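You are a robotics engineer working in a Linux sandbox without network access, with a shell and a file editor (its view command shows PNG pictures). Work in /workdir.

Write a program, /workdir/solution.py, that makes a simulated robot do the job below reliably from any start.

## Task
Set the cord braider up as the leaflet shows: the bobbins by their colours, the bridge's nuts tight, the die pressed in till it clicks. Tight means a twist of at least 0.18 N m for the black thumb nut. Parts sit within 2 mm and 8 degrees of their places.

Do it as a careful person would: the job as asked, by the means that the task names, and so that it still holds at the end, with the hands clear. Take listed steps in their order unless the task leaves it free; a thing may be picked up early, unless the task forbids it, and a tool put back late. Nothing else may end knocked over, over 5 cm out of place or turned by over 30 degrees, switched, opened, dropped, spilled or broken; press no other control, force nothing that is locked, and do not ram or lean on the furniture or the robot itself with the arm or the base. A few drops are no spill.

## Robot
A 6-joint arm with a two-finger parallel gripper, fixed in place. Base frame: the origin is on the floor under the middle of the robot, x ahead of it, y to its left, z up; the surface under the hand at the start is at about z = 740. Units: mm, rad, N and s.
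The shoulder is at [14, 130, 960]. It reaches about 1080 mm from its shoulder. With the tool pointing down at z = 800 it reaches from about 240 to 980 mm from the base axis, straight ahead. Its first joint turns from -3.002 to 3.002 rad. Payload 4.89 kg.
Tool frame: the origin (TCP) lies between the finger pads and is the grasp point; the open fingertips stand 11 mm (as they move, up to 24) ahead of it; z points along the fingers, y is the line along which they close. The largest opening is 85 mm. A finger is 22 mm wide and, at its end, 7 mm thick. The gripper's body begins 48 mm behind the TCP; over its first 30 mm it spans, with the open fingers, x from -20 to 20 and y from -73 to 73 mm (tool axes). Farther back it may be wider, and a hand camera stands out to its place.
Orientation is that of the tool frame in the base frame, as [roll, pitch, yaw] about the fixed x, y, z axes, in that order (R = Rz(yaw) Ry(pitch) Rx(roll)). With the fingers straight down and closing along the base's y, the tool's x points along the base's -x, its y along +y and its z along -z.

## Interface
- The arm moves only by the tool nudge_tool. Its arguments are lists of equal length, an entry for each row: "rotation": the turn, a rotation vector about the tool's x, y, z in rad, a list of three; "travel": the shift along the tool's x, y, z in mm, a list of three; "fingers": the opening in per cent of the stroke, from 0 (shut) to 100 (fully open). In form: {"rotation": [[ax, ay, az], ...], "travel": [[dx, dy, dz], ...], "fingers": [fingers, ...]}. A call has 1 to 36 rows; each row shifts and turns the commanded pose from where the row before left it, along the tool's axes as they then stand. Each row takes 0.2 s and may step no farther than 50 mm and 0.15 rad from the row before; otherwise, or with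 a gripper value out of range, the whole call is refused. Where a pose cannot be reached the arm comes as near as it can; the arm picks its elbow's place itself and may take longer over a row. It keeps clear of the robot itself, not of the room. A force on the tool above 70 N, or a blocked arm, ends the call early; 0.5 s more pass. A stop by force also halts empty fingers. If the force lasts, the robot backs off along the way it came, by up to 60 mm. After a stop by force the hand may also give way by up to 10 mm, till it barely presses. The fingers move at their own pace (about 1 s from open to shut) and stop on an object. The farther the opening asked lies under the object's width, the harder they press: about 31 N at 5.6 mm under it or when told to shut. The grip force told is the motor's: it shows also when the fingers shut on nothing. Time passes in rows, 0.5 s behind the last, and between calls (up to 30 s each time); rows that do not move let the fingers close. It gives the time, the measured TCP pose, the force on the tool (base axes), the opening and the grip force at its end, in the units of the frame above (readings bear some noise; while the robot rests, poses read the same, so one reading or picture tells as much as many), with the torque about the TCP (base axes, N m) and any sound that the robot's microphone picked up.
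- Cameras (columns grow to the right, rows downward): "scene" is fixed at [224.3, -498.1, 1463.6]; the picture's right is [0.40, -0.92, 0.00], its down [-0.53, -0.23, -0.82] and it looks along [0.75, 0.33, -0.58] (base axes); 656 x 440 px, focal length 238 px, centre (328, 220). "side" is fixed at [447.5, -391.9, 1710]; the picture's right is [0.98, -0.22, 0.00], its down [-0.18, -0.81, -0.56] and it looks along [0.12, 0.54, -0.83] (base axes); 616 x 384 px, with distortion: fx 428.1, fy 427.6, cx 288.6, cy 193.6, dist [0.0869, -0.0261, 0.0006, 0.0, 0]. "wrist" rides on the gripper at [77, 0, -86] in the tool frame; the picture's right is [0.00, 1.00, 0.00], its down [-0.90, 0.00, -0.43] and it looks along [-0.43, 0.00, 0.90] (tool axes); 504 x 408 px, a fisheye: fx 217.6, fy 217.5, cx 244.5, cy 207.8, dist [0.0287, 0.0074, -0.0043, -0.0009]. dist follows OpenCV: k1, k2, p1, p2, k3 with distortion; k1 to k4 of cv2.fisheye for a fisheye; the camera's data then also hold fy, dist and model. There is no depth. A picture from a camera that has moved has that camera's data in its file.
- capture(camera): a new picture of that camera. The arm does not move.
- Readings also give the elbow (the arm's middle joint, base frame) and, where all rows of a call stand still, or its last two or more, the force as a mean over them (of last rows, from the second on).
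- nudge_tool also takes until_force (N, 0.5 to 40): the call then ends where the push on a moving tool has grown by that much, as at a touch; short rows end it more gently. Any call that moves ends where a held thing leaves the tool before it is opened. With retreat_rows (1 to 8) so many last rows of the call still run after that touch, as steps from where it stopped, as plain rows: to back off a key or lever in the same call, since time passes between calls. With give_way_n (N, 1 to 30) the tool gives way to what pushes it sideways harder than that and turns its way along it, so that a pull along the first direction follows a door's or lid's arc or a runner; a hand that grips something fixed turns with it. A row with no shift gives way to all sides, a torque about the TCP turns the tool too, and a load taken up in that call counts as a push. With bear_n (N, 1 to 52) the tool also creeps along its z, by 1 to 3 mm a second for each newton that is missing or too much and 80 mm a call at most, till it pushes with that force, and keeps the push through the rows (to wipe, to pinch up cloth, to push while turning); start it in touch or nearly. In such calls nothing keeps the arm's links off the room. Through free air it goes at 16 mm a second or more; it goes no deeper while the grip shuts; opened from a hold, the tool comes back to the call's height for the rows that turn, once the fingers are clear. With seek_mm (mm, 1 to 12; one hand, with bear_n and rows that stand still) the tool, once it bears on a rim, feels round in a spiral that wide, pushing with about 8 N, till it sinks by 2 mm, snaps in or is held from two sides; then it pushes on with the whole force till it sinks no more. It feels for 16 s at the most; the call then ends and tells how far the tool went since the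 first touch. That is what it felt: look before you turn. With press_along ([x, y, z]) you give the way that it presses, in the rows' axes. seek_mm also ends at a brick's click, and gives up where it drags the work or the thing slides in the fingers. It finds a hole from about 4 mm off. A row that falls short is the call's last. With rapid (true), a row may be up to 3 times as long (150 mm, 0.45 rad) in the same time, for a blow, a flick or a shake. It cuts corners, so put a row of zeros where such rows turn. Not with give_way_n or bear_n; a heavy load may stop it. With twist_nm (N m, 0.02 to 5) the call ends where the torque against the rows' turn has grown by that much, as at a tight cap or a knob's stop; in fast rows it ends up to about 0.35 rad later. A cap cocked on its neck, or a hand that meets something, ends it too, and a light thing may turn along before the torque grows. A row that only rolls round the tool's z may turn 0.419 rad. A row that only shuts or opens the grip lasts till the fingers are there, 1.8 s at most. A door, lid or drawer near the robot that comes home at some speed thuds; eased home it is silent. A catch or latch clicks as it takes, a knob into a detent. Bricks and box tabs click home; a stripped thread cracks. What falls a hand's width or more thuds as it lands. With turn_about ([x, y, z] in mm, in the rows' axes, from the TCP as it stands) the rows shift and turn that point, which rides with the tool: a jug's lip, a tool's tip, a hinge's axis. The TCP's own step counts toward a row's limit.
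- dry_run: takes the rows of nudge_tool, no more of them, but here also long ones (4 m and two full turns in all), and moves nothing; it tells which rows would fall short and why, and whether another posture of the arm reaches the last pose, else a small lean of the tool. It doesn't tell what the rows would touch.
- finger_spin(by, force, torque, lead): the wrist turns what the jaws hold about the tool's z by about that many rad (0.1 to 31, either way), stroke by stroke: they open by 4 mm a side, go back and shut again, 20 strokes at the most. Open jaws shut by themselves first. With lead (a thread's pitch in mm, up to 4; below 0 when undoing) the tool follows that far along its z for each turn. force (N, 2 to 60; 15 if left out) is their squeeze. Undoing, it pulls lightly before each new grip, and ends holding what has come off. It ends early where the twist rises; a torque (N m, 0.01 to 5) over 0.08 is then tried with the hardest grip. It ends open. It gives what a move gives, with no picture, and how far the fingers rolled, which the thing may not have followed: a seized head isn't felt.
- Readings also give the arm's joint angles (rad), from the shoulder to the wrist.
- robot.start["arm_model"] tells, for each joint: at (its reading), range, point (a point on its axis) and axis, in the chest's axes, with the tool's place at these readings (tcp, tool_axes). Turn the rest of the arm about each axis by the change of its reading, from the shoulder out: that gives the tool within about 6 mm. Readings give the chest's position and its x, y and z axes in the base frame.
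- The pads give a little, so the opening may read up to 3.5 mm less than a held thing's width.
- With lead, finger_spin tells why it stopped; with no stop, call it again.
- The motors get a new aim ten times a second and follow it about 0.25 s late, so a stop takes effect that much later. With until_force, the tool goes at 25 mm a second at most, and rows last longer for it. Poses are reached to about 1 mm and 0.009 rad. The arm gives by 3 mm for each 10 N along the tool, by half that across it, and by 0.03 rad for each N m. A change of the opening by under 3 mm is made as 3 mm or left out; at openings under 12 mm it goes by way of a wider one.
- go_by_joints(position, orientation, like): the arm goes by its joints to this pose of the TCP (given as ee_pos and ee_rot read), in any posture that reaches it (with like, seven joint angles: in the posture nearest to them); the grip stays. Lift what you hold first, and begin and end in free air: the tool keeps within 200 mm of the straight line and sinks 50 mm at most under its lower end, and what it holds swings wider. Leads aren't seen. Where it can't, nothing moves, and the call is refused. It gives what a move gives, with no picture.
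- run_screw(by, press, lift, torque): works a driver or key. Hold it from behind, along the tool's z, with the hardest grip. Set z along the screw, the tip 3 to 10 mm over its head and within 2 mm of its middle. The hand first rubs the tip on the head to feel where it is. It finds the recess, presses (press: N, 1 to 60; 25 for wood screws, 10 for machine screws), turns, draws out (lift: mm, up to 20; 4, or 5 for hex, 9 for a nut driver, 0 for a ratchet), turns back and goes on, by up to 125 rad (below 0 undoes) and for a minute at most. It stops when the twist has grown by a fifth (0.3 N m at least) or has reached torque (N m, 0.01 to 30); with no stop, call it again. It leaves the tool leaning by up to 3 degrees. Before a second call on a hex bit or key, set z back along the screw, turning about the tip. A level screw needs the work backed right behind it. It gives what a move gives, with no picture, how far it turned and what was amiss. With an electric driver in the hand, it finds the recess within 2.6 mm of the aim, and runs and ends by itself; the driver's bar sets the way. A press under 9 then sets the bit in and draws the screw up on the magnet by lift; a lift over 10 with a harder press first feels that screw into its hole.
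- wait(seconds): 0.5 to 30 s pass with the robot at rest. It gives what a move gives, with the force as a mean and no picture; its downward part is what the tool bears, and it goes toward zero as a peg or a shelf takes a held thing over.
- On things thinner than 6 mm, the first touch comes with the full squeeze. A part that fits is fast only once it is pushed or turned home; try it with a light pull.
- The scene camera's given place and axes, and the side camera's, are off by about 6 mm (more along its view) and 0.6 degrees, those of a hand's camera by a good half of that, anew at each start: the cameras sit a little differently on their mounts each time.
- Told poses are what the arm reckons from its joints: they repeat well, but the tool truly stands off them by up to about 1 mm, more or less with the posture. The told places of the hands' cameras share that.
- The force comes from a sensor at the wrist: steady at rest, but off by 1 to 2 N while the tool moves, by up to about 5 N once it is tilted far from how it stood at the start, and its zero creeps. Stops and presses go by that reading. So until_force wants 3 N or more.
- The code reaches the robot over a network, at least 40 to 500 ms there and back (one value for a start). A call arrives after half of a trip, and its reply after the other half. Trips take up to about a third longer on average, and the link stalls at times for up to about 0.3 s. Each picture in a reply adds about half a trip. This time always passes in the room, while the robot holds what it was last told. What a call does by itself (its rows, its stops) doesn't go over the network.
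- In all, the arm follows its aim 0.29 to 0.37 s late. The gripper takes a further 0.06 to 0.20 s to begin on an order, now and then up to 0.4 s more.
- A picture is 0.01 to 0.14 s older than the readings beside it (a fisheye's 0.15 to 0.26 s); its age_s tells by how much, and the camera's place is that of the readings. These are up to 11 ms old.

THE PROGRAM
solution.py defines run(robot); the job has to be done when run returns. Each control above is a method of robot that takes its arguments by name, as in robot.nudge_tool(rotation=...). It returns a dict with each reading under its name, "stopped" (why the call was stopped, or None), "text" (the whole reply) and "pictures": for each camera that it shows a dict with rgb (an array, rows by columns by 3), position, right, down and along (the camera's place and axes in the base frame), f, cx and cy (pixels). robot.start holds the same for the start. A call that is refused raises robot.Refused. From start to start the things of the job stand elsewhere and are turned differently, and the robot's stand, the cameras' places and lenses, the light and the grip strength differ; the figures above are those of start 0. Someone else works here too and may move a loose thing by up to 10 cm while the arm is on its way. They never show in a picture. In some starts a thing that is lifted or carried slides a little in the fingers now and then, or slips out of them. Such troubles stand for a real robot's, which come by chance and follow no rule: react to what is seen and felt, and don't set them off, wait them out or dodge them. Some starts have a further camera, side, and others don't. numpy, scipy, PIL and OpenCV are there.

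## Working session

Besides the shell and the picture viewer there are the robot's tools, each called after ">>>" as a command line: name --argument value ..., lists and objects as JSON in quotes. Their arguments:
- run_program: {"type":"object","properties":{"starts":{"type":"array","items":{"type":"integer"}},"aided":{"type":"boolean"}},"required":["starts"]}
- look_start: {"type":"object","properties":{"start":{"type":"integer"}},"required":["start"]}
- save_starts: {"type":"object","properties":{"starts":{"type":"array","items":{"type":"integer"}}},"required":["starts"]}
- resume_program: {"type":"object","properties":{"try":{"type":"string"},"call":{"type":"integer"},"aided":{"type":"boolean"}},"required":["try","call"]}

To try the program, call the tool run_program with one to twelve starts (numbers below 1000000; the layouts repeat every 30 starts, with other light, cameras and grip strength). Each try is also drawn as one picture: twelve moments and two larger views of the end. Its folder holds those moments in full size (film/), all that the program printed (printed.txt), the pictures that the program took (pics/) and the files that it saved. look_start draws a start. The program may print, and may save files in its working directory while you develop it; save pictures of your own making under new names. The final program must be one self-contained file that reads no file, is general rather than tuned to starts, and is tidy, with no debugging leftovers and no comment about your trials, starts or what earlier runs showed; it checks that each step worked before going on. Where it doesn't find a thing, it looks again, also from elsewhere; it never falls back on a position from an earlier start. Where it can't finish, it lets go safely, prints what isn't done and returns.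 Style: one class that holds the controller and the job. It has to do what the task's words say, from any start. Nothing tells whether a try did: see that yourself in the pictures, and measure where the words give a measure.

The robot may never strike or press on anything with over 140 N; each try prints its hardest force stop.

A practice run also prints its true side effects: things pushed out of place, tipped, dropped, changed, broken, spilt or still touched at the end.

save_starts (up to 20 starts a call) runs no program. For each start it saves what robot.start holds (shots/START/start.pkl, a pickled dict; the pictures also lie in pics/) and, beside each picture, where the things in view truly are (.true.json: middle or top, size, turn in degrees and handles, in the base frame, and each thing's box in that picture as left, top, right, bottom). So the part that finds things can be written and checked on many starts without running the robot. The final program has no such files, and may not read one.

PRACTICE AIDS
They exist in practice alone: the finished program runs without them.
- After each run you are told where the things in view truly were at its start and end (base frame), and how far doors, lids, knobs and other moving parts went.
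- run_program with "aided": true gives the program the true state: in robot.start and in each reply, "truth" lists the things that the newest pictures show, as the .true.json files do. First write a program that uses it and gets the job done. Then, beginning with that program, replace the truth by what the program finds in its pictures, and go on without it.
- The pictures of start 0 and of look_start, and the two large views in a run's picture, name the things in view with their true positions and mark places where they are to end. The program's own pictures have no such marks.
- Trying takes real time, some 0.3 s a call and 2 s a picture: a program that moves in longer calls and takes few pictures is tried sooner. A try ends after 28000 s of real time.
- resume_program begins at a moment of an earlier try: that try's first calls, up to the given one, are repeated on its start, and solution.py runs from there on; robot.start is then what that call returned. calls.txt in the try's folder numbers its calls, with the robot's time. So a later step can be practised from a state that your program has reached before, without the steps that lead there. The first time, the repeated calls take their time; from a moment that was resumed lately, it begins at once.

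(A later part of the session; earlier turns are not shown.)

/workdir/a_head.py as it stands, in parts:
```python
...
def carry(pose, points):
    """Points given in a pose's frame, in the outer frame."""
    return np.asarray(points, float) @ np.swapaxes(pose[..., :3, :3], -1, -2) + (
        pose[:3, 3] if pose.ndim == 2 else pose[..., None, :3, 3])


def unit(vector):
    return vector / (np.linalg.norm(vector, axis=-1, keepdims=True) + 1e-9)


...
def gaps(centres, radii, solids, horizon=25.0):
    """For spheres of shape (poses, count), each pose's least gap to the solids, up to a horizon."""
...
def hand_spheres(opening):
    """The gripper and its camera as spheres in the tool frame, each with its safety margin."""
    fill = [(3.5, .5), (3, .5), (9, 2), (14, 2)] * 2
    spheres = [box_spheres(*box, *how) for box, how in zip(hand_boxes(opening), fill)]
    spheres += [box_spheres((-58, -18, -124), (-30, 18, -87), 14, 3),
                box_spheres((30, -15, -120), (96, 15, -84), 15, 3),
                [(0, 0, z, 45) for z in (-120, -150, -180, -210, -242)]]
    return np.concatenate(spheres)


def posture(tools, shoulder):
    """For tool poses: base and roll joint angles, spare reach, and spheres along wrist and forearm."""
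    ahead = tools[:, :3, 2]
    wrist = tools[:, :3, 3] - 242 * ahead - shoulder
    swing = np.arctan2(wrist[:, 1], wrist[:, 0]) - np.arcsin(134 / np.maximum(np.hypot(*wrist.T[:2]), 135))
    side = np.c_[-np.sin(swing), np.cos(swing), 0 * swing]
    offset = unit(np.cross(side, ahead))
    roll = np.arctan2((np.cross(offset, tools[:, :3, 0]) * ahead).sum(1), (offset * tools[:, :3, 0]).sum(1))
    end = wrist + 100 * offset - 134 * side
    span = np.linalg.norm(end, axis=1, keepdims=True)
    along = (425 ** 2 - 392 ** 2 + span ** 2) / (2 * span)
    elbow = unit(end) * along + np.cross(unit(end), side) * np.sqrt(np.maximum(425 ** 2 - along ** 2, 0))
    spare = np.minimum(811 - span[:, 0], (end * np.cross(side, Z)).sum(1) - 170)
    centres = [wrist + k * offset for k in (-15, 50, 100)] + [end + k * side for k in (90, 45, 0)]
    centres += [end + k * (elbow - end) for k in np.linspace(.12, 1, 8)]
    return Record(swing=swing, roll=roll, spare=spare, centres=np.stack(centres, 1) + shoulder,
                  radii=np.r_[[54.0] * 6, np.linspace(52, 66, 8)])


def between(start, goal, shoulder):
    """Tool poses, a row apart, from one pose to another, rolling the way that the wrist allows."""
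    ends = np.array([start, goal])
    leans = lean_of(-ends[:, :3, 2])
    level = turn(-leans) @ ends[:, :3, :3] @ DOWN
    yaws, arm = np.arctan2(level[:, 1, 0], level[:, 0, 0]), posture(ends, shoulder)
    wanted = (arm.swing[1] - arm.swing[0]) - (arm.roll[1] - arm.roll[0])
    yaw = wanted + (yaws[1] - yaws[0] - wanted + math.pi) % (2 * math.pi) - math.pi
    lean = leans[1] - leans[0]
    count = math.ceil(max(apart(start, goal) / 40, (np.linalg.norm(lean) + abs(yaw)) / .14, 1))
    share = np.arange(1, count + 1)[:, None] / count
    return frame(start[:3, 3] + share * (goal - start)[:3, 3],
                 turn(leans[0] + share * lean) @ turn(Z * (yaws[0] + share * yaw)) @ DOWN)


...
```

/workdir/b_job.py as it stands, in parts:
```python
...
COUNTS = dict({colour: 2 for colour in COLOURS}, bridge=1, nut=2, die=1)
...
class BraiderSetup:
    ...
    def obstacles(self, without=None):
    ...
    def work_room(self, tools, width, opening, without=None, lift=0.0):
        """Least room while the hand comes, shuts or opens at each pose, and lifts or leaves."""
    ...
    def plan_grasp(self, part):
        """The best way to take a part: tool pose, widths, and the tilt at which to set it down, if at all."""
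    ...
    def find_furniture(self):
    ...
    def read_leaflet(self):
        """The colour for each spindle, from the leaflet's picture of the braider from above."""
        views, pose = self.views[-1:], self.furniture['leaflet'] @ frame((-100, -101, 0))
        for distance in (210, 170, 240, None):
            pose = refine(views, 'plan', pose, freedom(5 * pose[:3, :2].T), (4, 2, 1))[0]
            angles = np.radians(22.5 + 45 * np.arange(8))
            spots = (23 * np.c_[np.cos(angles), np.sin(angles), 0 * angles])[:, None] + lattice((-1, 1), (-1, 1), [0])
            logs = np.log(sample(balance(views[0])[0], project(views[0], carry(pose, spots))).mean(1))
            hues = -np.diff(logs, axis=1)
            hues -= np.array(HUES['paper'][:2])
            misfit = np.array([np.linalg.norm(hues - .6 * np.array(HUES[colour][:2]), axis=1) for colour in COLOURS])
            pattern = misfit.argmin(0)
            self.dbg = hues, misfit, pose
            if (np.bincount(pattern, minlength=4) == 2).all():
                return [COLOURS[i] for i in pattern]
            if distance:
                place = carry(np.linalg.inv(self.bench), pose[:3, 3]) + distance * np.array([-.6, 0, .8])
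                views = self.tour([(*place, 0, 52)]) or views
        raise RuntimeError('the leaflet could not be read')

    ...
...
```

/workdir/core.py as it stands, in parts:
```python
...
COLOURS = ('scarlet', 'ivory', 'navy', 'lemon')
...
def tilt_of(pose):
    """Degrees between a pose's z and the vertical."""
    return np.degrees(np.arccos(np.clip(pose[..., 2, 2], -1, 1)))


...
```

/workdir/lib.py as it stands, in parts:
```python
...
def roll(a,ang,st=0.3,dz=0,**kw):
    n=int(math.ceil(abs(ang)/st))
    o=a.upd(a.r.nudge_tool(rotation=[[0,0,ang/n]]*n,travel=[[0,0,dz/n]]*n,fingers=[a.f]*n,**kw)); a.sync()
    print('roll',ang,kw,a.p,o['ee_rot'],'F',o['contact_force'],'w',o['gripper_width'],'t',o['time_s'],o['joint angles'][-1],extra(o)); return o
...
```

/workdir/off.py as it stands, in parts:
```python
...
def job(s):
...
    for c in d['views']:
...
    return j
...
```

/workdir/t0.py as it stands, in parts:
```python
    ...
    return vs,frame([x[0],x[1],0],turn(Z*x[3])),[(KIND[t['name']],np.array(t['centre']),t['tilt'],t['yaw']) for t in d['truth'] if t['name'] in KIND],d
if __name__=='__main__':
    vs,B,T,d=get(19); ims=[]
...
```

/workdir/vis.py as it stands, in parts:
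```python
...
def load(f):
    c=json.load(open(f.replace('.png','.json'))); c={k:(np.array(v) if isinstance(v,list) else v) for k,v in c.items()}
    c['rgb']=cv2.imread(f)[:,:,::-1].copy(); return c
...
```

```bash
        for _ in range(missing + 3):
            free = gaps(points[:, None], np.zeros(1), taken) > 5 if len(points) else np.zeros(0, bool)
            points, peaks, taken = points[free], peaks[free], []
            if not len(points):
                break
            point = points[peaks.argmax()]
            taken.append(rod(frame(point), 12, -30, 30))
            views = best_views(self.views, point, 4)
            if len(views) > 1:
                pose = fit_part(views, kind, point)[0]
                match = support(views, kind, pose)
                if match > MATCH:
                    found.append((match, pose))
                    taken.append(rod(pose, SHAPES[kind].radius + 8, SHAPES[kind].low - 8, SHAPES[kind].high + 8))
        for match, pose in sorted(found, key=lambda fit: -fit[0]):
            if missing and all(apart(pose, part.pose) > 18 for part in self.loose + self.seated):
                self.loose.append(Record(kind=kind, pose=pose, match=match))
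                missing -= 1

    def take_stock(self, wanted):
        """Finds all loose parts in the kept pictures; looks from more places if the wanted kind is missing."""
        self.loose = []
        for kind in COUNTS:
            self.search(kind)
        if not any(part.kind == wanted for part in self.loose):
            self.views += self.tour(SPARE_VIEWS)
            self.search(wanted)
        if not any(part.kind == wanted for part in self.loose):
            self.search(wanted, everywhere=True)

    def look_round(self, wanted):
        self.views = self.tour(LEFT_VIEWS[::-1] + [MIDDLE_VIEW] + RIGHT_VIEWS)
        self.take_stock(wanted)

    def inspect(self, part):
        """Looks at a part closely from up to three sides and fits its pose anew."""
        middle, solids, views = part.pose[:3, 3], self.obstacles(part), []
        headings, pitches, distances = lattice(np.arange(-180, 180, 15), (45, 55, 64.5), (170, 210)).T
        sights = np.c_[np.cos(np.radians(headings)), np.sin(np.radians(headings)), -np.tan(np.radians(pitches))]
        sights = unit(sights) @ self.bench[:3, :3].T
        tools = np.array([self.tool_for_camera(middle - d * s, h, p)
                          for d, s, h, p in zip(distances, sights, headings, pitches)])
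        hidden = gaps(middle - sights[:, None] * np.arange(20, 170, 10)[:, None], np.zeros(15), solids) < 6
        costs = 3 * hidden + (distances > 170) + abs(pitches - 45) / 20
        for _ in range(3):
            swing = np.linalg.norm((tools - self.tool)[:, :3, :3], axis=(1, 2))
            pick = self.choose(tools, costs + .4 * swing, lambda i: self.room(tools[i], OPEN) - 8)
            if pick is None:
                break
            self.travel(tools[pick], OPEN)
            views.append(self.look())
            costs = costs + 3 * np.maximum(np.cos(np.radians(headings - headings[pick])), 0) ** 2
        if views:
            part.pose, part.views = fit_part(views, part.kind, middle)[0], views
            if support(views, part.kind, part.pose) < MATCH:
                raise RuntimeError(f'the {part.kind} part is not where it was')

    # ------------------------------------------------------------ handling

    def pick(self, kind):
        """Takes a loose part of a kind and lifts it; gives the grasp."""
        parts = [part for part in self.loose if part.kind == kind]
        if not parts:
            raise RuntimeError(f'no {kind} part was found')
        for part in sorted(parts, key=lambda part: (tilt_of(part.pose) > 1, apart(part.pose, self.tool))):
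            if kind != 'bridge' and 1 < tilt_of(part.pose):
                self.inspect(part)
            grasp = self.plan_grasp(part)
            if grasp:
                break
        else:
            raise RuntimeError(f'the hand has no room at the {kind} part')
        self.travel(backed(grasp.tool, 65), grasp.opening)
        view = self.look()
        sight = unit(grasp.pose[:3, 3] - view.pose[:3, 3])
        shifts = 2 * turn(lean_of(-sight))[:, :2].T
        pose = refine([view], kind, grasp.pose, freedom(shifts, [.01 * Z] * (kind == 'bridge')))[0]
        self.dbg = support([view], kind, pose), pose[:3, 3] - grasp.pose[:3, 3]
        if support([view], kind, pose) < MATCH - .1 or apart(pose, grasp.pose) > 6:
            raise RuntimeError(f'the {kind} part is not where it was')
        tool = pose @ np.linalg.inv(grasp.pose) @ grasp.tool
        self.line_up(backed(tool, 32))
        if self.line(tool, until_force=6) and apart(self.tool, tool) > 3:
            raise RuntimeError(f'the hand met something over the {kind} part')
        self.loose = [other for other in self.loose if other is not part]
        grip = np.linalg.inv(self.tool) @ pose
        self.held = Record(kind=kind, width=grasp.width, grip=shifted(grip, -Y * grip[1, 3]))
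        self.stay()
        if self.width > grasp.width + 4:
            raise RuntimeError(f'the {kind} part is askew in the fingers')
        self.line(shifted(self.aim, Z * 60))
        return grasp

    def check_grip(self):
        """Measures how the held part sits in the fingers; tells whether that has changed much."""
        view, held = self.look(), self.held
        pose, (x, y, z) = self.tool @ held.grip, self.tool[:3, :3].T
        old = float(merit([view], held.kind, pose[None], .5)[0])
        fit, new = refine([view], held.kind, pose, freedom([3 * x, 3 * z], [.1 * y]), (2, 1, .5))
        self.dbg = support([view], held.kind, fit), new - old, np.linalg.inv(pose) @ fit
        if support([view], held.kind, fit) > MATCH - .1:
            held.grip = np.linalg.inv(self.tool) @ fit
        return apart(fit, pose) > 4 or fit[:3, 2] @ pose[:3, 2] < math.cos(.15)

    def poses_for(self, position, tilt=0.0):
        """Poses at a place for the held part, turned all ways about the vertical, the fingers side by side."""
        grip, headings = self.held.grip, turn(np.outer(np.radians(np.arange(0, 360, 10)), Z))
        pitch = math.atan2(grip[0, 2], -grip[2, 2])
        if self.held.kind in COLOURS and abs(pitch) > math.pi / 2:
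            pitch -= math.copysign(math.pi, pitch)
        lean = 0.0 if abs(grip[1, 2]) > .7 else pitch - math.copysign(math.radians(tilt), pitch)
        return frame(position, headings @ turn(Y * lean) @ DOWN @ grip[:3, :3])

    def lower(self, place, force=4):
        """Lowers the held part toward a place till it touches; gives how far over the place it then is."""
        tool = place @ np.linalg.inv(self.held.grip)
        self.line(shifted(tool, -4 * Z), until_force=force)
        return self.tool[2, 3] - tool[2, 3]

    def let_go(self):
        self.set_opening(self.held.width + 11)
        self.line(backed(self.aim, 65))

    def set_down(self, tilt):
        """Sets the held part on a free spot of the table, to be taken anew."""
        kind = self.held.kind
        self.check_grip()
        spots = carry(self.bench, lattice((-180, -220, -260), np.arange(-200, 250, 40), [TABLE + 45]))
        free = gaps(spots[:, None], np.zeros(1), self.obstacles()[1:], 80)
        costs = np.linalg.norm(spots - self.tool[:3, 3], axis=1) / 200 + (80 - free) / 10
        places = np.concatenate([self.poses_for(spot, tilt) for spot in spots[np.argsort(costs)[:4]]])
        places[:, 2, 3] = TABLE + (4 if kind == 'bridge' else reach_down(kind, places))
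        place = self.plan_put(shifted(places, 2 * Z), 40, np.repeat(np.sort(costs)[:4], 36))
        if place is None:
            raise RuntimeError(f'there is no spot for the {kind} part')
        self.travel(shifted(place, 18 * Z) @ np.linalg.inv(self.held.grip))
        self.lower(shifted(place, -5 * Z), 3)
        part = Record(kind=kind, pose=self.tool @ self.held.grip)
        self.let_go()
        self.loose.append(part)
        view = self.look()
        pose = frame(np.r_[part.pose[:2, 3], TABLE - SHAPES[kind].low])
        pose = refine([view], kind, pose, freedom([2 * X, 2 * Y]))[0]
        if tilt == 0 and kind != 'bridge' and support([view], kind, pose) > MATCH + .1:
            part.pose = pose
        elif kind != 'bridge':
            self.inspect(part)

    def hover(self, seat, lift):
        """Brings the held part over its seat; gives its pose in the seat, or None if the hand has no room."""
        for _ in range(3):
            places = self.poses_for(seat[:3, 3])
            if self.held.kind == 'bridge':
                level = frame(axes=turn(X * math.pi * (places[0, 2, 2] < 0)))
                places = seat @ frame(axes=turn(np.outer((0, math.pi), Z))) @ level
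            place = self.plan_put(places, lift + 5)
            if place is None:
                return None
            self.travel(shifted(place, Z * (lift + 5)) @ np.linalg.inv(self.held.grip))
            if not self.check_grip():
                break
        self.line_up(shifted(place, Z * lift) @ np.linalg.inv(self.held.grip))
        return place

    def feel_in(self, place, force):
        """Feels the held part onto its pin or into its hole; gives how far over the place it then is."""
        self.stay(bear_n=force, seek_mm=4, press_along=(-self.tool[2, :3]).tolist())
        return (self.tool @ self.held.grip)[2, 3] - place[2, 3]

    def seat_bobbin(self, seat):
        lift = SPINDLE_TOP - CARRIER_TOP + 7
        for _ in range(3):
            place = self.hover(seat, lift)
            if place is None:
                return False
            if self.lower(place, 5) < 3.5 or self.feel_in(place, 8) < 3.5:
                self.let_go()
                return True
            self.line(shifted(self.aim, Z * (seat[2, 3] + lift + 5 - (self.tool @ self.held.grip)[2, 3])))
        return False

    def seat_bridge(self, seat):
        lift = STUD_TOP - SHOULDER + 7
        for x, y in ((0, 0), (0, 0), (0, 1.5), (0, -1.5), (1.5, 0), (-1.5, 0)):
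            place = self.hover(shifted(seat, self.bench[:3, :3] @ (x, y, 0)), lift)
            if place is None:
                return False
            if self.lower(place, 5) < 6:
                self.let_go()
                return True
            self.line(shifted(self.aim, Z * (seat[2, 3] + lift + 5 - (self.tool @ self.held.grip)[2, 3])))
        return False

    def start_part(self, seat, rest, depth):
        """Brings a nut or the die to rest over its seat, having gone in by the given depth."""
        for _ in range(3):
            place = self.hover(shifted(seat, Z * rest), depth + 7)
            if place is None or tilt_of(self.tool) < 170:
                return False
            if self.lower(place, 4) < depth / 2 or self.feel_in(place, 6) < depth / 2:
                return True
            self.line(shifted(self.aim, Z * 15))
        return False

    def seat_nut(self, seat):
        if not self.start_part(seat, 6, 8):
            return False
        rows = max(1, min(10, int((2.9 - self.roll) / .3)))
        self.nudge([.3 * Z] * rows, [np.zeros(3)] * rows, bear_n=5)
        self.held, self.opening = None, 2 * SHAPES['nut'].radius + 11
        for _ in range(5):
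            reply = self.note(self.robot.finger_spin(by=31, lead=1, torque=TWIST, force=15))
            self.aim = self.tool
            if reply['stopped']:
                break
        self.line(backed(self.aim, 65))
        return True

    def seat_die(self, seat):
        if not self.start_part(seat, 0, 7):
            return False
        self.heard = ''
        self.stay(bear_n=15)
        self.set_opening(self.held.width + 11)
        self.line(shifted(self.aim, Z * 25))
        self.set_opening(0)
        press = shifted(self.aim, Z * (seat[2, 3] + SHAPES['die'].high + fingertip(0) - 15 - self.aim[2, 3]))
        self.line(press, until_force=35)
        self.line(backed(self.aim, 65))
        self.set_opening(40)
        return True

    def is_seated(self, kind, seat):
        view = self.look()
        pose = refine([view], kind, seat, freedom([1.5 * X, 1.5 * Y]), (1.5, .5))[0]
        self.dbg = support([view], kind, pose), pose[:3, 3] - seat[:3, 3]
        return support([view], kind, pose) > MATCH - .1 and apart(pose, seat) < 4

    def recover(self):
        """Leaves the hand empty and in free air."""
        self.aim = self.tool
        if self.held:
            try:
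                self.line(shifted(self.aim, Z * 40))
                self.set_down(0 if self.held.kind == 'bridge' else 90)
            except RuntimeError:
                pass
        if self.held:
            self.line(shifted(self.aim, Z * (TABLE - self.aim[2, 3])), until_force=4)
            self.let_go()
        elif self.tool[2, 3] < 960:
            self.line(backed(self.aim, 45), until_force=15)

    def fit(self, kind, seat):
        """Gets one part of a kind into its seat, starting over whenever something goes amiss."""
        seat_part = dict(bridge=self.seat_bridge, nut=self.seat_nut, die=self.seat_die).get(kind, self.seat_bobbin)
        lost = False
        for _ in range(TRIES):
            try:
                if lost:
                    self.recover()
                    self.look_round(kind)
                lost = False
                grasp = self.pick(kind)
                direct = kind == 'bridge' or grasp.tilt == 0 and (kind in COLOURS or self.held.grip[2, 2] < -.995)
                if not (direct and seat_part(seat)):
                    self.set_down(grasp.tilt)
                elif self.is_seated(kind, seat):
                    self.seated.append(Record(kind=kind, pose=seat))
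                    return
                else:
                    raise RuntimeError(f'the {kind} part is not in its seat')
            except (RuntimeError, self.robot.Refused) as trouble:
                print('Trying again:', trouble)
                lost = True
        raise RuntimeError(f'the {kind} part could not be fitted')

    def steps(self, pattern):
        """The leaflet's steps in their order: each part's kind and its pose when fitted."""
        bobbins = [(colour, shifted(spindle, Z * (CARRIER_TOP - BOBBIN.low))) for colour in COLOURS
                   for spindle, wanted in zip(self.spindles(), pattern) if wanted == colour]
        top = SHOULDER + SHAPES['bridge'].size[2]
        return (bobbins + [('bridge', self.bench @ frame(Z * (SHOULDER + top) / 2, turn(Z * math.pi / 2)))]
                + [('nut', self.bench @ frame((0, y, top - SHAPES['nut'].low))) for y in (-POST_Y, POST_Y)]
                + [('die', self.bench @ frame(Z * (top - SHAPES['die'].steps[0][1])))])

    def run(self):
        left = [kind for kind, count in COUNTS.items() for _ in range(count)]
        try:
            self.find_braider()
            self.find_furniture()
            steps = self.steps(self.read_leaflet())
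            self.take_stock(left[0])
            for kind, seat in steps:
                self.fit(kind, seat)
                left.pop(0)
            self.tour([MIDDLE_VIEW])
            print('The braider is set up.')
        except (RuntimeError, self.robot.Refused) as trouble:
            print(f'Stopped: {trouble}. Not fitted: {", ".join(left) or "nothing"}.')
            if self.bench is not None:
                self.recover()


def run(robot):
    BraiderSetup(robot).run()
E
cat > mk.sh <<'E'
#!/bin/bash
cd /workdir; cat a_head.py b_job.py > core.py
if [ "$1" = final ]; then cp core.py solution.py; else cat core.py dev.py > solution.py; fi
python -m py_compile solution.py
E
chmod +x mk.sh; touch dev.py; ./mk.sh
cat > off.py <<'E'
from core import *
import pickle, cal, vis, time, sys
np.set_printoptions(suppress=True,precision=2,linewidth=200)
C2=pickle.load(open('calib2.pkl','rb'))
KIND={'scarlet bobbin':'scarlet','ivory bobbin':'ivory','navy bobbin':'navy','lemon bobbin':'lemon','black thumb nut':'nut','braiding die':'die','die bridge':'bridge'}
class R: pass
def job(s):
    r=R(); r.start=pickle.load(open(f'shots/{s}/start.pkl','rb')); j=BraiderSetup(r)
    d=pickle.load(open(cal.surveys()[s],'rb')); disc,j.mount=C2[s]; j.bench=shifted(disc,-Z*disc[2,3]); vs=[]
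    for c in d['views']:
        v=make_view(c); v.pose=v.told@j.mount; v.tool=frame(c['ee_pos'],Rotation.from_euler('xyz',c['ee_rot']).as_matrix()); mask_hand(v,v.tool,85); vs.append(v)
    j.views=[vs[i] for i in (3,2,1,0,4,5,6,7)]; j.take_cast(); j.tour=lambda st:[]
    j.truth=[(KIND.get(t['name'],t['name']),np.array(t['centre']),t['tilt'],t['yaw']) for t in d['truth']]
    return j
def loc(j,p): return carry(np.linalg.inv(j.bench),p)
E
cat > t6.py <<'E'
from off import *
for s in map(int,sys.argv[1:]):
    j=job(s); t=time.time(); cs=[j.spot_braider([p]) for p in j.robot.start['pictures'].values()]; sc,b=max(cs,key=lambda c:c[0]); e=np.linalg.inv(j.bench)@b
    o=f'{s} c{sc:.2f} {np.linalg.norm(e[:2,3]):.0f}/{np.degrees(np.arctan2(e[1,0],e[0,0])):.0f} '
    j.find_furniture()
    for k,n in (('bobbin_board','bobbin board'),('bridge_board','bridge board'),('leaflet','braider leaflet')):
        tr=[t for t in j.truth if t[0]==n]
        if k not in j.furniture: o+=f'NO {k} '; continue
        p=j.furniture[k]
        if tr: o+=f"{k[:3]}{(j.bench[:3,:3].T@(p[:3,3]-tr[0][1]))[:2].round().astype(int)}{(np.degrees(np.arctan2(p[1,0],p[0,0]))-tr[0][3]+45)%90-45:.0f} "
        if k!='leaflet': o+=f's{support(best_views(j.views,p[:3,3],3),k,p):.2f} '
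    try: o+=''.join(c[0] for c in j.read_leaflet())
    except RuntimeError: o+='unread'
    m=np.sort(j.dbg[1],0); o+=f' m{(m[1]-m[0]).min():.2f} {(np.linalg.inv(j.furniture["leaflet"])@j.dbg[2])[:2,3].round()} {time.time()-t:.0f}s'
    print(o,flush=True)
print(j.dbg[0].T)
E
export OMP_NUM_THREADS=1; (python t6.py $(seq 0 14) > o1.txt 2>&1 &  python t6.py $(seq 15 29) > o2.txt 2>&1; wait); cat o1.txt o2.txt
```

```text
0 c0.76 9/-0 bob[-1 -1]-0 s0.82 bri[0 0]0 s0.74 lea[-24  -2]0 nlislnsi m0.31 [-103. -101.] 2s
1 c0.71 7/-1 bob[ 0 -1]0 s0.69 bri[-1 -1]-0 s0.74 lea[-23  -1]-0 nlislnsi m0.28 [-103. -101.] 2s
2 c0.72 11/1 bob[0 0]-0 s0.71 bri[-1  0]-0 s0.71 lea[-24  -1]-0 nlislnsi m0.29 [-103. -101.] 2s
3 c0.79 8/-1 bob[1 0]-0 s0.73 bri[0 0]-0 s0.76 lea[-24   0]0 nlislnsi m0.31 [-103. -100.] 2s
4 c0.73 3/-1 bob[-1  2]0 s0.68 bri[0 2]-0 s0.70 lea[-25   2]0 nlislnsi m0.32 [-103. -101.] 2s
5 c0.75 8/-1 bob[1 1]-0 s0.68 bri[0 0]0 s0.72 lea[-23   2]-0 nlislnsi m0.29 [-103. -101.] 2s
6 c0.71 5/-0 bob[-1  1]0 s0.71 bri[-1  1]-0 s0.69 lea[-25   0]-0 nlislnsi m0.27 [-103. -101.] 2s
7 c0.75 5/-1 bob[-1  1]-0 s0.75 bri[-1  0]0 s0.70 lea[-25   1]-0 nlislnsi m0.30 [-102. -101.] 2s
8 c0.69 3/-0 bob[ 0 -1]0 s0.78 bri[-1 -1]-0 s0.72 lea[-23  -1]0 nlislnsi m0.25 [-103. -102.] 2s
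9 c0.75 12/0 bob[-1  0]0 s0.75 bri[-1  0]-0 s0.72 lea[-25  -1]-0 nlislnsi m0.28 [-103. -101.] 2s
10 c0.70 6/0 bob[2 1]-0 s0.76 bri[2 0]-1 s0.76 lea[-23   0]0 nlislnsi m0.28 [-103. -101.] 2s
11 c0.69 3/-1 bob[0 2]-0 s0.74 bri[1 1]-0 s0.66 lea[-23   3]0 nlislnsi m0.27 [-103. -101.] 2s
12 c0.69 4/-1 bob[ 0 -1]0 s0.66 bri[-2  0]-0 s0.70 lea[-24  -2]-0 nlislnsi m0.28 [-103. -101.] 2s
13 c0.74 8/0 bob[0 0]-0 s0.72 bri[ 0 -1]0 s0.75 lea[-23   0]0 nlislnsi m0.34 [-103. -100.] 2s
14 c0.74 15/1 bob[1 0]-0 s0.72 bri[0 1]-0 s0.70 lea[-23  -1]0 nlislnsi m0.29 [-103. -101.] 2s
[[-0.04  0.11  0.01  0.85  0.12 -0.01  0.85  0.01]
 [-0.28  0.98  0.1  -0.07  0.9  -0.28 -0.07  0.09]]
15 c0.65 9/-1 bob[3 0]-0 s0.68 bri[2 0]-0 s0.65 lea[-22  -1]-0 nlislnsi m0.26 [-103. -101.] 2s
16 c0.78 6/0 bob[-2 -1]0 s0.58 bri[-3  0]-0 s0.69 lea[-27  -1]-0 nlislnsi m0.30 [-103. -101.] 2s
17 c0.70 8/3 bob[0 1]-0 s0.62 bri[0 1]-0 s0.67 lea[-24   1]-0 nlislnsi m0.29 [-103. -101.] 2s
18 c0.72 5/-1 bob[1 0]0 s0.69 bri[1 0]-0 s0.67 lea[-23  -2]-0 nlislnsi m0.27 [-104. -101.] 2s
19 c0.63 7/0 bob[0 1]-0 s0.63 bri[1 0]-0 s0.62 lea[-23   1]0 nlislnsi m0.20 [-103. -101.] 2s
20 c0.67 19/0 bob[0 0]-0 s0.60 bri[0 0]-0 s0.65 lea[-23   1]0 nlislnsi m0.26 [-103. -101.] 2s
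21 c0.79 1/-0 bob[-2 -1]-0 s0.62 bri[-2  0]0 s0.66 lea[-27   0]0 nlislnsi m0.28 [-102. -101.] 2s
22 c0.63 6/-1 bob[ 1 -1]0 s0.65 bri[ 0 -1]-0 s0.78 lea[-24  -2]0 nlislnsi m0.30 [-103. -100.] 2s
23 c0.76 2/0 bob[0 0]0 s0.65 bri[-1  0]-0 s0.67 lea[-24   0]-0 nlislnsi m0.27 [-102. -102.] 2s
24 c0.66 7/-1 bob[1 0]0 s0.65 bri[ 0 -1]-0 s0.70 lea[-22  -1]0 nlislnsi m0.21 [-104. -101.] 2s
25 c0.72 5/-1 bob[0 0]-0 s0.59 bri[-1  0]0 s0.72 lea[-23   0]0 nlislnsi m0.29 [-103. -102.] 2s
26 c0.77 3/0 bob[ 0 -1]0 s0.72 bri[ 0 -1]-1 s0.74 lea[-24  -1]-0 nlislnsi m0.34 [-103. -101.] 2s
27 c0.71 7/-1 bob[2 0]-0 s0.68 bri[0 0]-0 s0.64 lea[-22   0]0 nlislnsi m0.26 [-104. -101.] 2s
28 c0.75 3/0 bob[-1  0]-0 s0.73 bri[0 0]-0 s0.71 lea[-24   0]-0 nlislnsi m0.22 [-103. -102.] 2s
29 c0.73 10/-1 bob[0 0]0 s0.69 bri[-1 -1]-0 s0.71 lea[-24  -1]-0 nlislnsi m0.26 [-103. -100.] 2s
[[-0.07  0.11  0.02  0.81  0.11 -0.05  0.88  0.03]
 [-0.24  1.06  0.1  -0.07  0.99 -0.28 -0.13  0.1 ]]
```

```bash
cd /workdir && sed -i 's/frame((-100, -101, 0))/frame((-103, -101, 0))/' b_job.py && ./mk.sh && cat > t7.py <<'E'
from off import *
for s in map(int,sys.argv[1:]):
    j=job(s); j.find_furniture(); t=time.time(); j.take_stock('scarlet'); o=f'{s} {time.time()-t:.0f}s '; t=time.time()
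    pickle.dump((j.furniture,j.loose),open(f'v/stock{s}.pkl','wb'))
    if len(j.loose)!=12: o+=f'N={len(j.loose)} '
    for p in list(j.loose):
        tr=min([t for t in j.truth if t[0]==p.kind],key=lambda t:np.linalg.norm(t[1]-p.pose[:3,3])); e=np.linalg.norm(tr[1]-p.pose[:3,3]); ti=tilt_of(p.pose); ti=min(ti,180-ti) if p.kind in COLOURS else ti
        if e>4.5 or abs(ti-tr[2])>12: o+=f'[BAD {p.kind} e{e:.0f} T{ti:.0f}/{tr[2]}] '
        g=j.plan_grasp(p)
        if g is None: o+=f'NONE:{p.kind}{loc(j,p.pose[:3,3]).round().astype(int)}T{ti:.0f} '
        else:
            lean=180-tilt_of(g.tool); beta=np.degrees(np.arccos(np.clip(-g.tool[:3,2]@g.pose[:3,2],-1,1)))
            rm=j.work_room(g.tool[None],g.width,g.opening,p,60)[0]
            if g.tilt>0 or rm<1.5 or lean>46: o+=f'{p.kind[:3]}T{ti:.0f}:l{lean:.0f}b{beta:.0f}w{g.width}>{g.tilt:.0f}r{rm:.1f} '
        j.loose=[q for q in j.loose if q is not p]
    print(o,f'{time.time()-t:.0f}s',flush=True)
E
export OMP_NUM_THREADS=1; (python t7.py $(seq 0 14) > o1.txt 2>&1 &  python t7.py $(seq 15 29) > o2.txt 2>&1; wait); cat o1.txt o2.txt
```

```text
0 11s  1s
1 11s navT90:l23b112w30>90r5.1  1s
2 12s scaT89:l23b112w30>90r4.5 NONE:navy[196 259 769]T0 briT0:l30b30w24>0r1.1  1s
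3 11s briT0:l30b30w24>0r1.2  1s
4 12s briT0:l30b30w24>0r1.5  1s
5 11s scaT89:l16b105w30>90r3.5  1s
6 11s [BAD die e2 T71/90]  1s
7 12s  1s
8 12s NONE:navy[238 303 770]T0  0s
9 10s NONE:bridge[   0 -193  761]T0  1s
10 11s  1s
11 10s  1s
12 11s NONE:scarlet[  9 332 753]T87 ivoT89:l23b112w30>90r6.1 briT0:l30b30w24>0r1.4  1s
13 12s dieT0:l0b0w22>0r1.5  1s
14 12s briT0:l30b30w24>0r1.0  1s
15 12s navT84:l21b105w30>90r2.8  1s
16 12s lemT87:l18b105w30>90r4.3  1s
17 12s scaT86:l19b105w30>90r2.3 briT0:l30b30w24>0r1.1  1s
18 10s lemT0:l0b0w30>0r0.8 dieT78:l4b83w22>50r4.1  1s
19 12s scaT88:l21b68w30>90r3.7 ivoT89:l46b135w30>0r3.2 lemT62:l43b105w30>90r9.6 lemT88:l9b98w30>90r7.3 NONE:bridge[   0 -193  759]T0  1s
20 12s  1s
21 13s briT0:l30b30w24>0r0.3  1s
22 12s NONE:navy[130 352 769]T0  1s
23 12s navT86:l19b105w30>90r5.5 [BAD nut e5 T139/40] nutT139:l27b112w26>90r0.2  1s
24 11s briT0:l30b30w24>0r1.5  0s
25 10s  0s
26 10s navT90:l23b112w30>90r4.7  1s
27 11s ivoT89:l16b105w30>90r0.8 navT89:l14b75w30>90r8.3 briT0:l30b30w24>0r0.6  1s
28 12s NONE:scarlet[171 304 768]T0 NONE:navy[233 189 768]T0 NONE:bridge[   0 -193  761]T0 [BAD nut e3 T0/15] dieT0:l0b0w22>0r1.1  1s
29 11s  1s
```

```bash
cd /workdir && python - <<'E'
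s=open('a_head.py').read()
old=s[s.index("    spare = np.minimum(811"):s.index("def between(")]
new='''    spare = np.minimum(814 - span[:, 0], (end * np.cross(side, Z)).sum(1) - 170)
    centres = [wrist + k * offset for k in (-12, 20, 50, 80, 112)] + [end + k * side for k in (105, 75, 45, 15, -15)]
    centres += [end + 7 * side + k * unit(elbow - end) for k in range(35, 390, 35)]
    return Record(swing=swing, roll=roll, spare=spare, centres=np.stack(centres, 1) + shoulder,
                  radii=np.r_[[46.0] * 19, 60, 60])


'''
s=s.replace(old,new).replace("[(0, 0, z, 45) for z in (-120, -150, -180, -210, -242)]","[(0, 0, z, 45) for z in (-122, -150, -180, -210, -235, -262)]")
open('a_head.py','w').write(s)
E
./mk.sh; cat > t8.py <<'E'
from off import *
def stock(s):
    j=job(s); j.furniture,j.loose=pickle.load(open(f'v/stock{s}.pkl','rb')); return j
def why(j,tool,w,part):
    sp=hand_spheres(w); arm=posture(tool[None],j.shoulder); C=np.r_[carry(tool,sp[:,:3]),arm.centres[0]]; Rr=np.r_[sp[:,3],arm.radii]
    so=j.obstacles(part); g=np.array([[gaps(C[None,i:i+1],Rr[i:i+1],[o])[0] for o in so] for i in range(len(C))]); i,k=np.unravel_index(g.argmin(),g.shape)
    return f'{g.min():.1f} '+(f'hand{sp[i].round()}' if i<len(sp) else f'arm{i-len(sp)}')+f' vs {loc(j,so[k].pose[:3,3]).round()} spare{arm.spare[0]:.0f} roll{arm.roll[0]:.2f}'
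if __name__=='__main__':
  for s,k,at in ((2,'navy',(196,259)),(8,'navy',(238,303)),(9,'bridge',(0,-193)),(19,'bridge',(0,-193)),(12,'scarlet',(9,332)),(22,'navy',(130,352)),(28,'scarlet',(171,304)),(28,'navy',(233,189))):
    j=stock(s); p=min([p for p in j.loose if p.kind==k],key=lambda p:np.linalg.norm(loc(j,p.pose[:3,3])[:2]-at))
    order=list(COUNTS); j.loose=[q for q in j.loose if order.index(q.kind)>=order.index(k)]
    rec=[]; ch=j.choose
    def spy(tools,costs,f):
        arm=posture(tools,j.shoulder); ok=np.flatnonzero((arm.spare>0)&(abs(arm.roll)<2.95))
        if len(ok): r=f(ok); rec.append((tools[ok[r.argmax()]],r.max(),len(ok)))
        return ch(tools,costs,f)
    j.choose=spy; g=j.plan_grasp(p); print(s,k,g is not None)
    for (t,r,n),w in zip(rec,(41,37,67)): print('   ',n,round(r,1),'lean',(180-tilt_of(t)).round(),(j.bench[:3,:3].T@t[:3,2]),why(j,t,w,p))
E
python t8.py
```

```text
2 navy True
    212 7.4 lean 30.0 [ 0.5   0.   -0.87] 7.4 arm8 vs [  0. 120. 456.] spare4 roll-2.94
8 navy True
    79 5.9 lean 38.0 [ 0.53  0.3  -0.79] 5.9 arm6 vs [  0. 120. 456.] spare3 roll-0.17
9 bridge False
    28 1.8 lean 30.0 [ 0.5  -0.   -0.87] 2.7 hand[ 20. -67. -36.   2.] vs [   0. -120.  445.] spare289 roll2.93
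    28 1.8 lean 30.0 [ 0.5  -0.   -0.87] 2.6 hand[ 20. -67. -35.   2.] vs [   0. -120.  445.] spare289 roll2.93
19 bridge False
    30 -0.1 lean 15.0 [-0.26  0.   -0.97] -0.8 hand[ 20.  67. -36.   2.] vs [   0. -120.  445.] spare84 roll-0.29
    30 -0.0 lean 15.0 [ 0.26 -0.   -0.97] -0.3 hand[ 20. -67. -35.   2.] vs [   0. -120.  445.] spare222 roll2.79
12 scarlet False
    674 -0.2 lean 19.0 [ 0.24  0.2  -0.95] -0.5 hand[11. 28. 22.  0.] vs [   0. -300.  370.] spare157 roll-1.18
    674 -0.2 lean 19.0 [ 0.24  0.2  -0.95] -0.5 hand[11. 26. 23.  0.] vs [   0. -300.  370.] spare157 roll-1.18
    40 -25.6 lean 45.0 [ 0.7   0.09 -0.71] -27.0 hand[-20.  70. -41.   2.] vs [-300.  636. 1250.] spare201 roll0.41
22 navy False
    242 -5.5 lean 37.0 [ 0.3   0.53 -0.79] -5.5 arm7 vs [  0. 120. 456.] spare23 roll2.44
    242 -5.5 lean 37.0 [ 0.3   0.53 -0.79] -5.5 arm7 vs [  0. 120. 456.] spare23 roll2.44
28 scarlet False
    124 -7.2 lean 60.0 [ 0.87  0.   -0.5 ] -7.2 arm5 vs [-54. 266. 776.] spare18 roll0.23
    124 -7.2 lean 60.0 [ 0.87  0.   -0.5 ] -7.2 arm5 vs [-54. 266. 776.] spare18 roll0.23
28 navy False
    98 -6.2 lean 45.0 [ 0.5   0.5  -0.71] -6.2 arm10 vs [   0. -120.  456.] spare6 roll2.63
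    98 -6.2 lean 45.0 [ 0.5   0.5  -0.71] -6.2 arm10 vs [   0. -120.  456.] spare6 roll2.63
```

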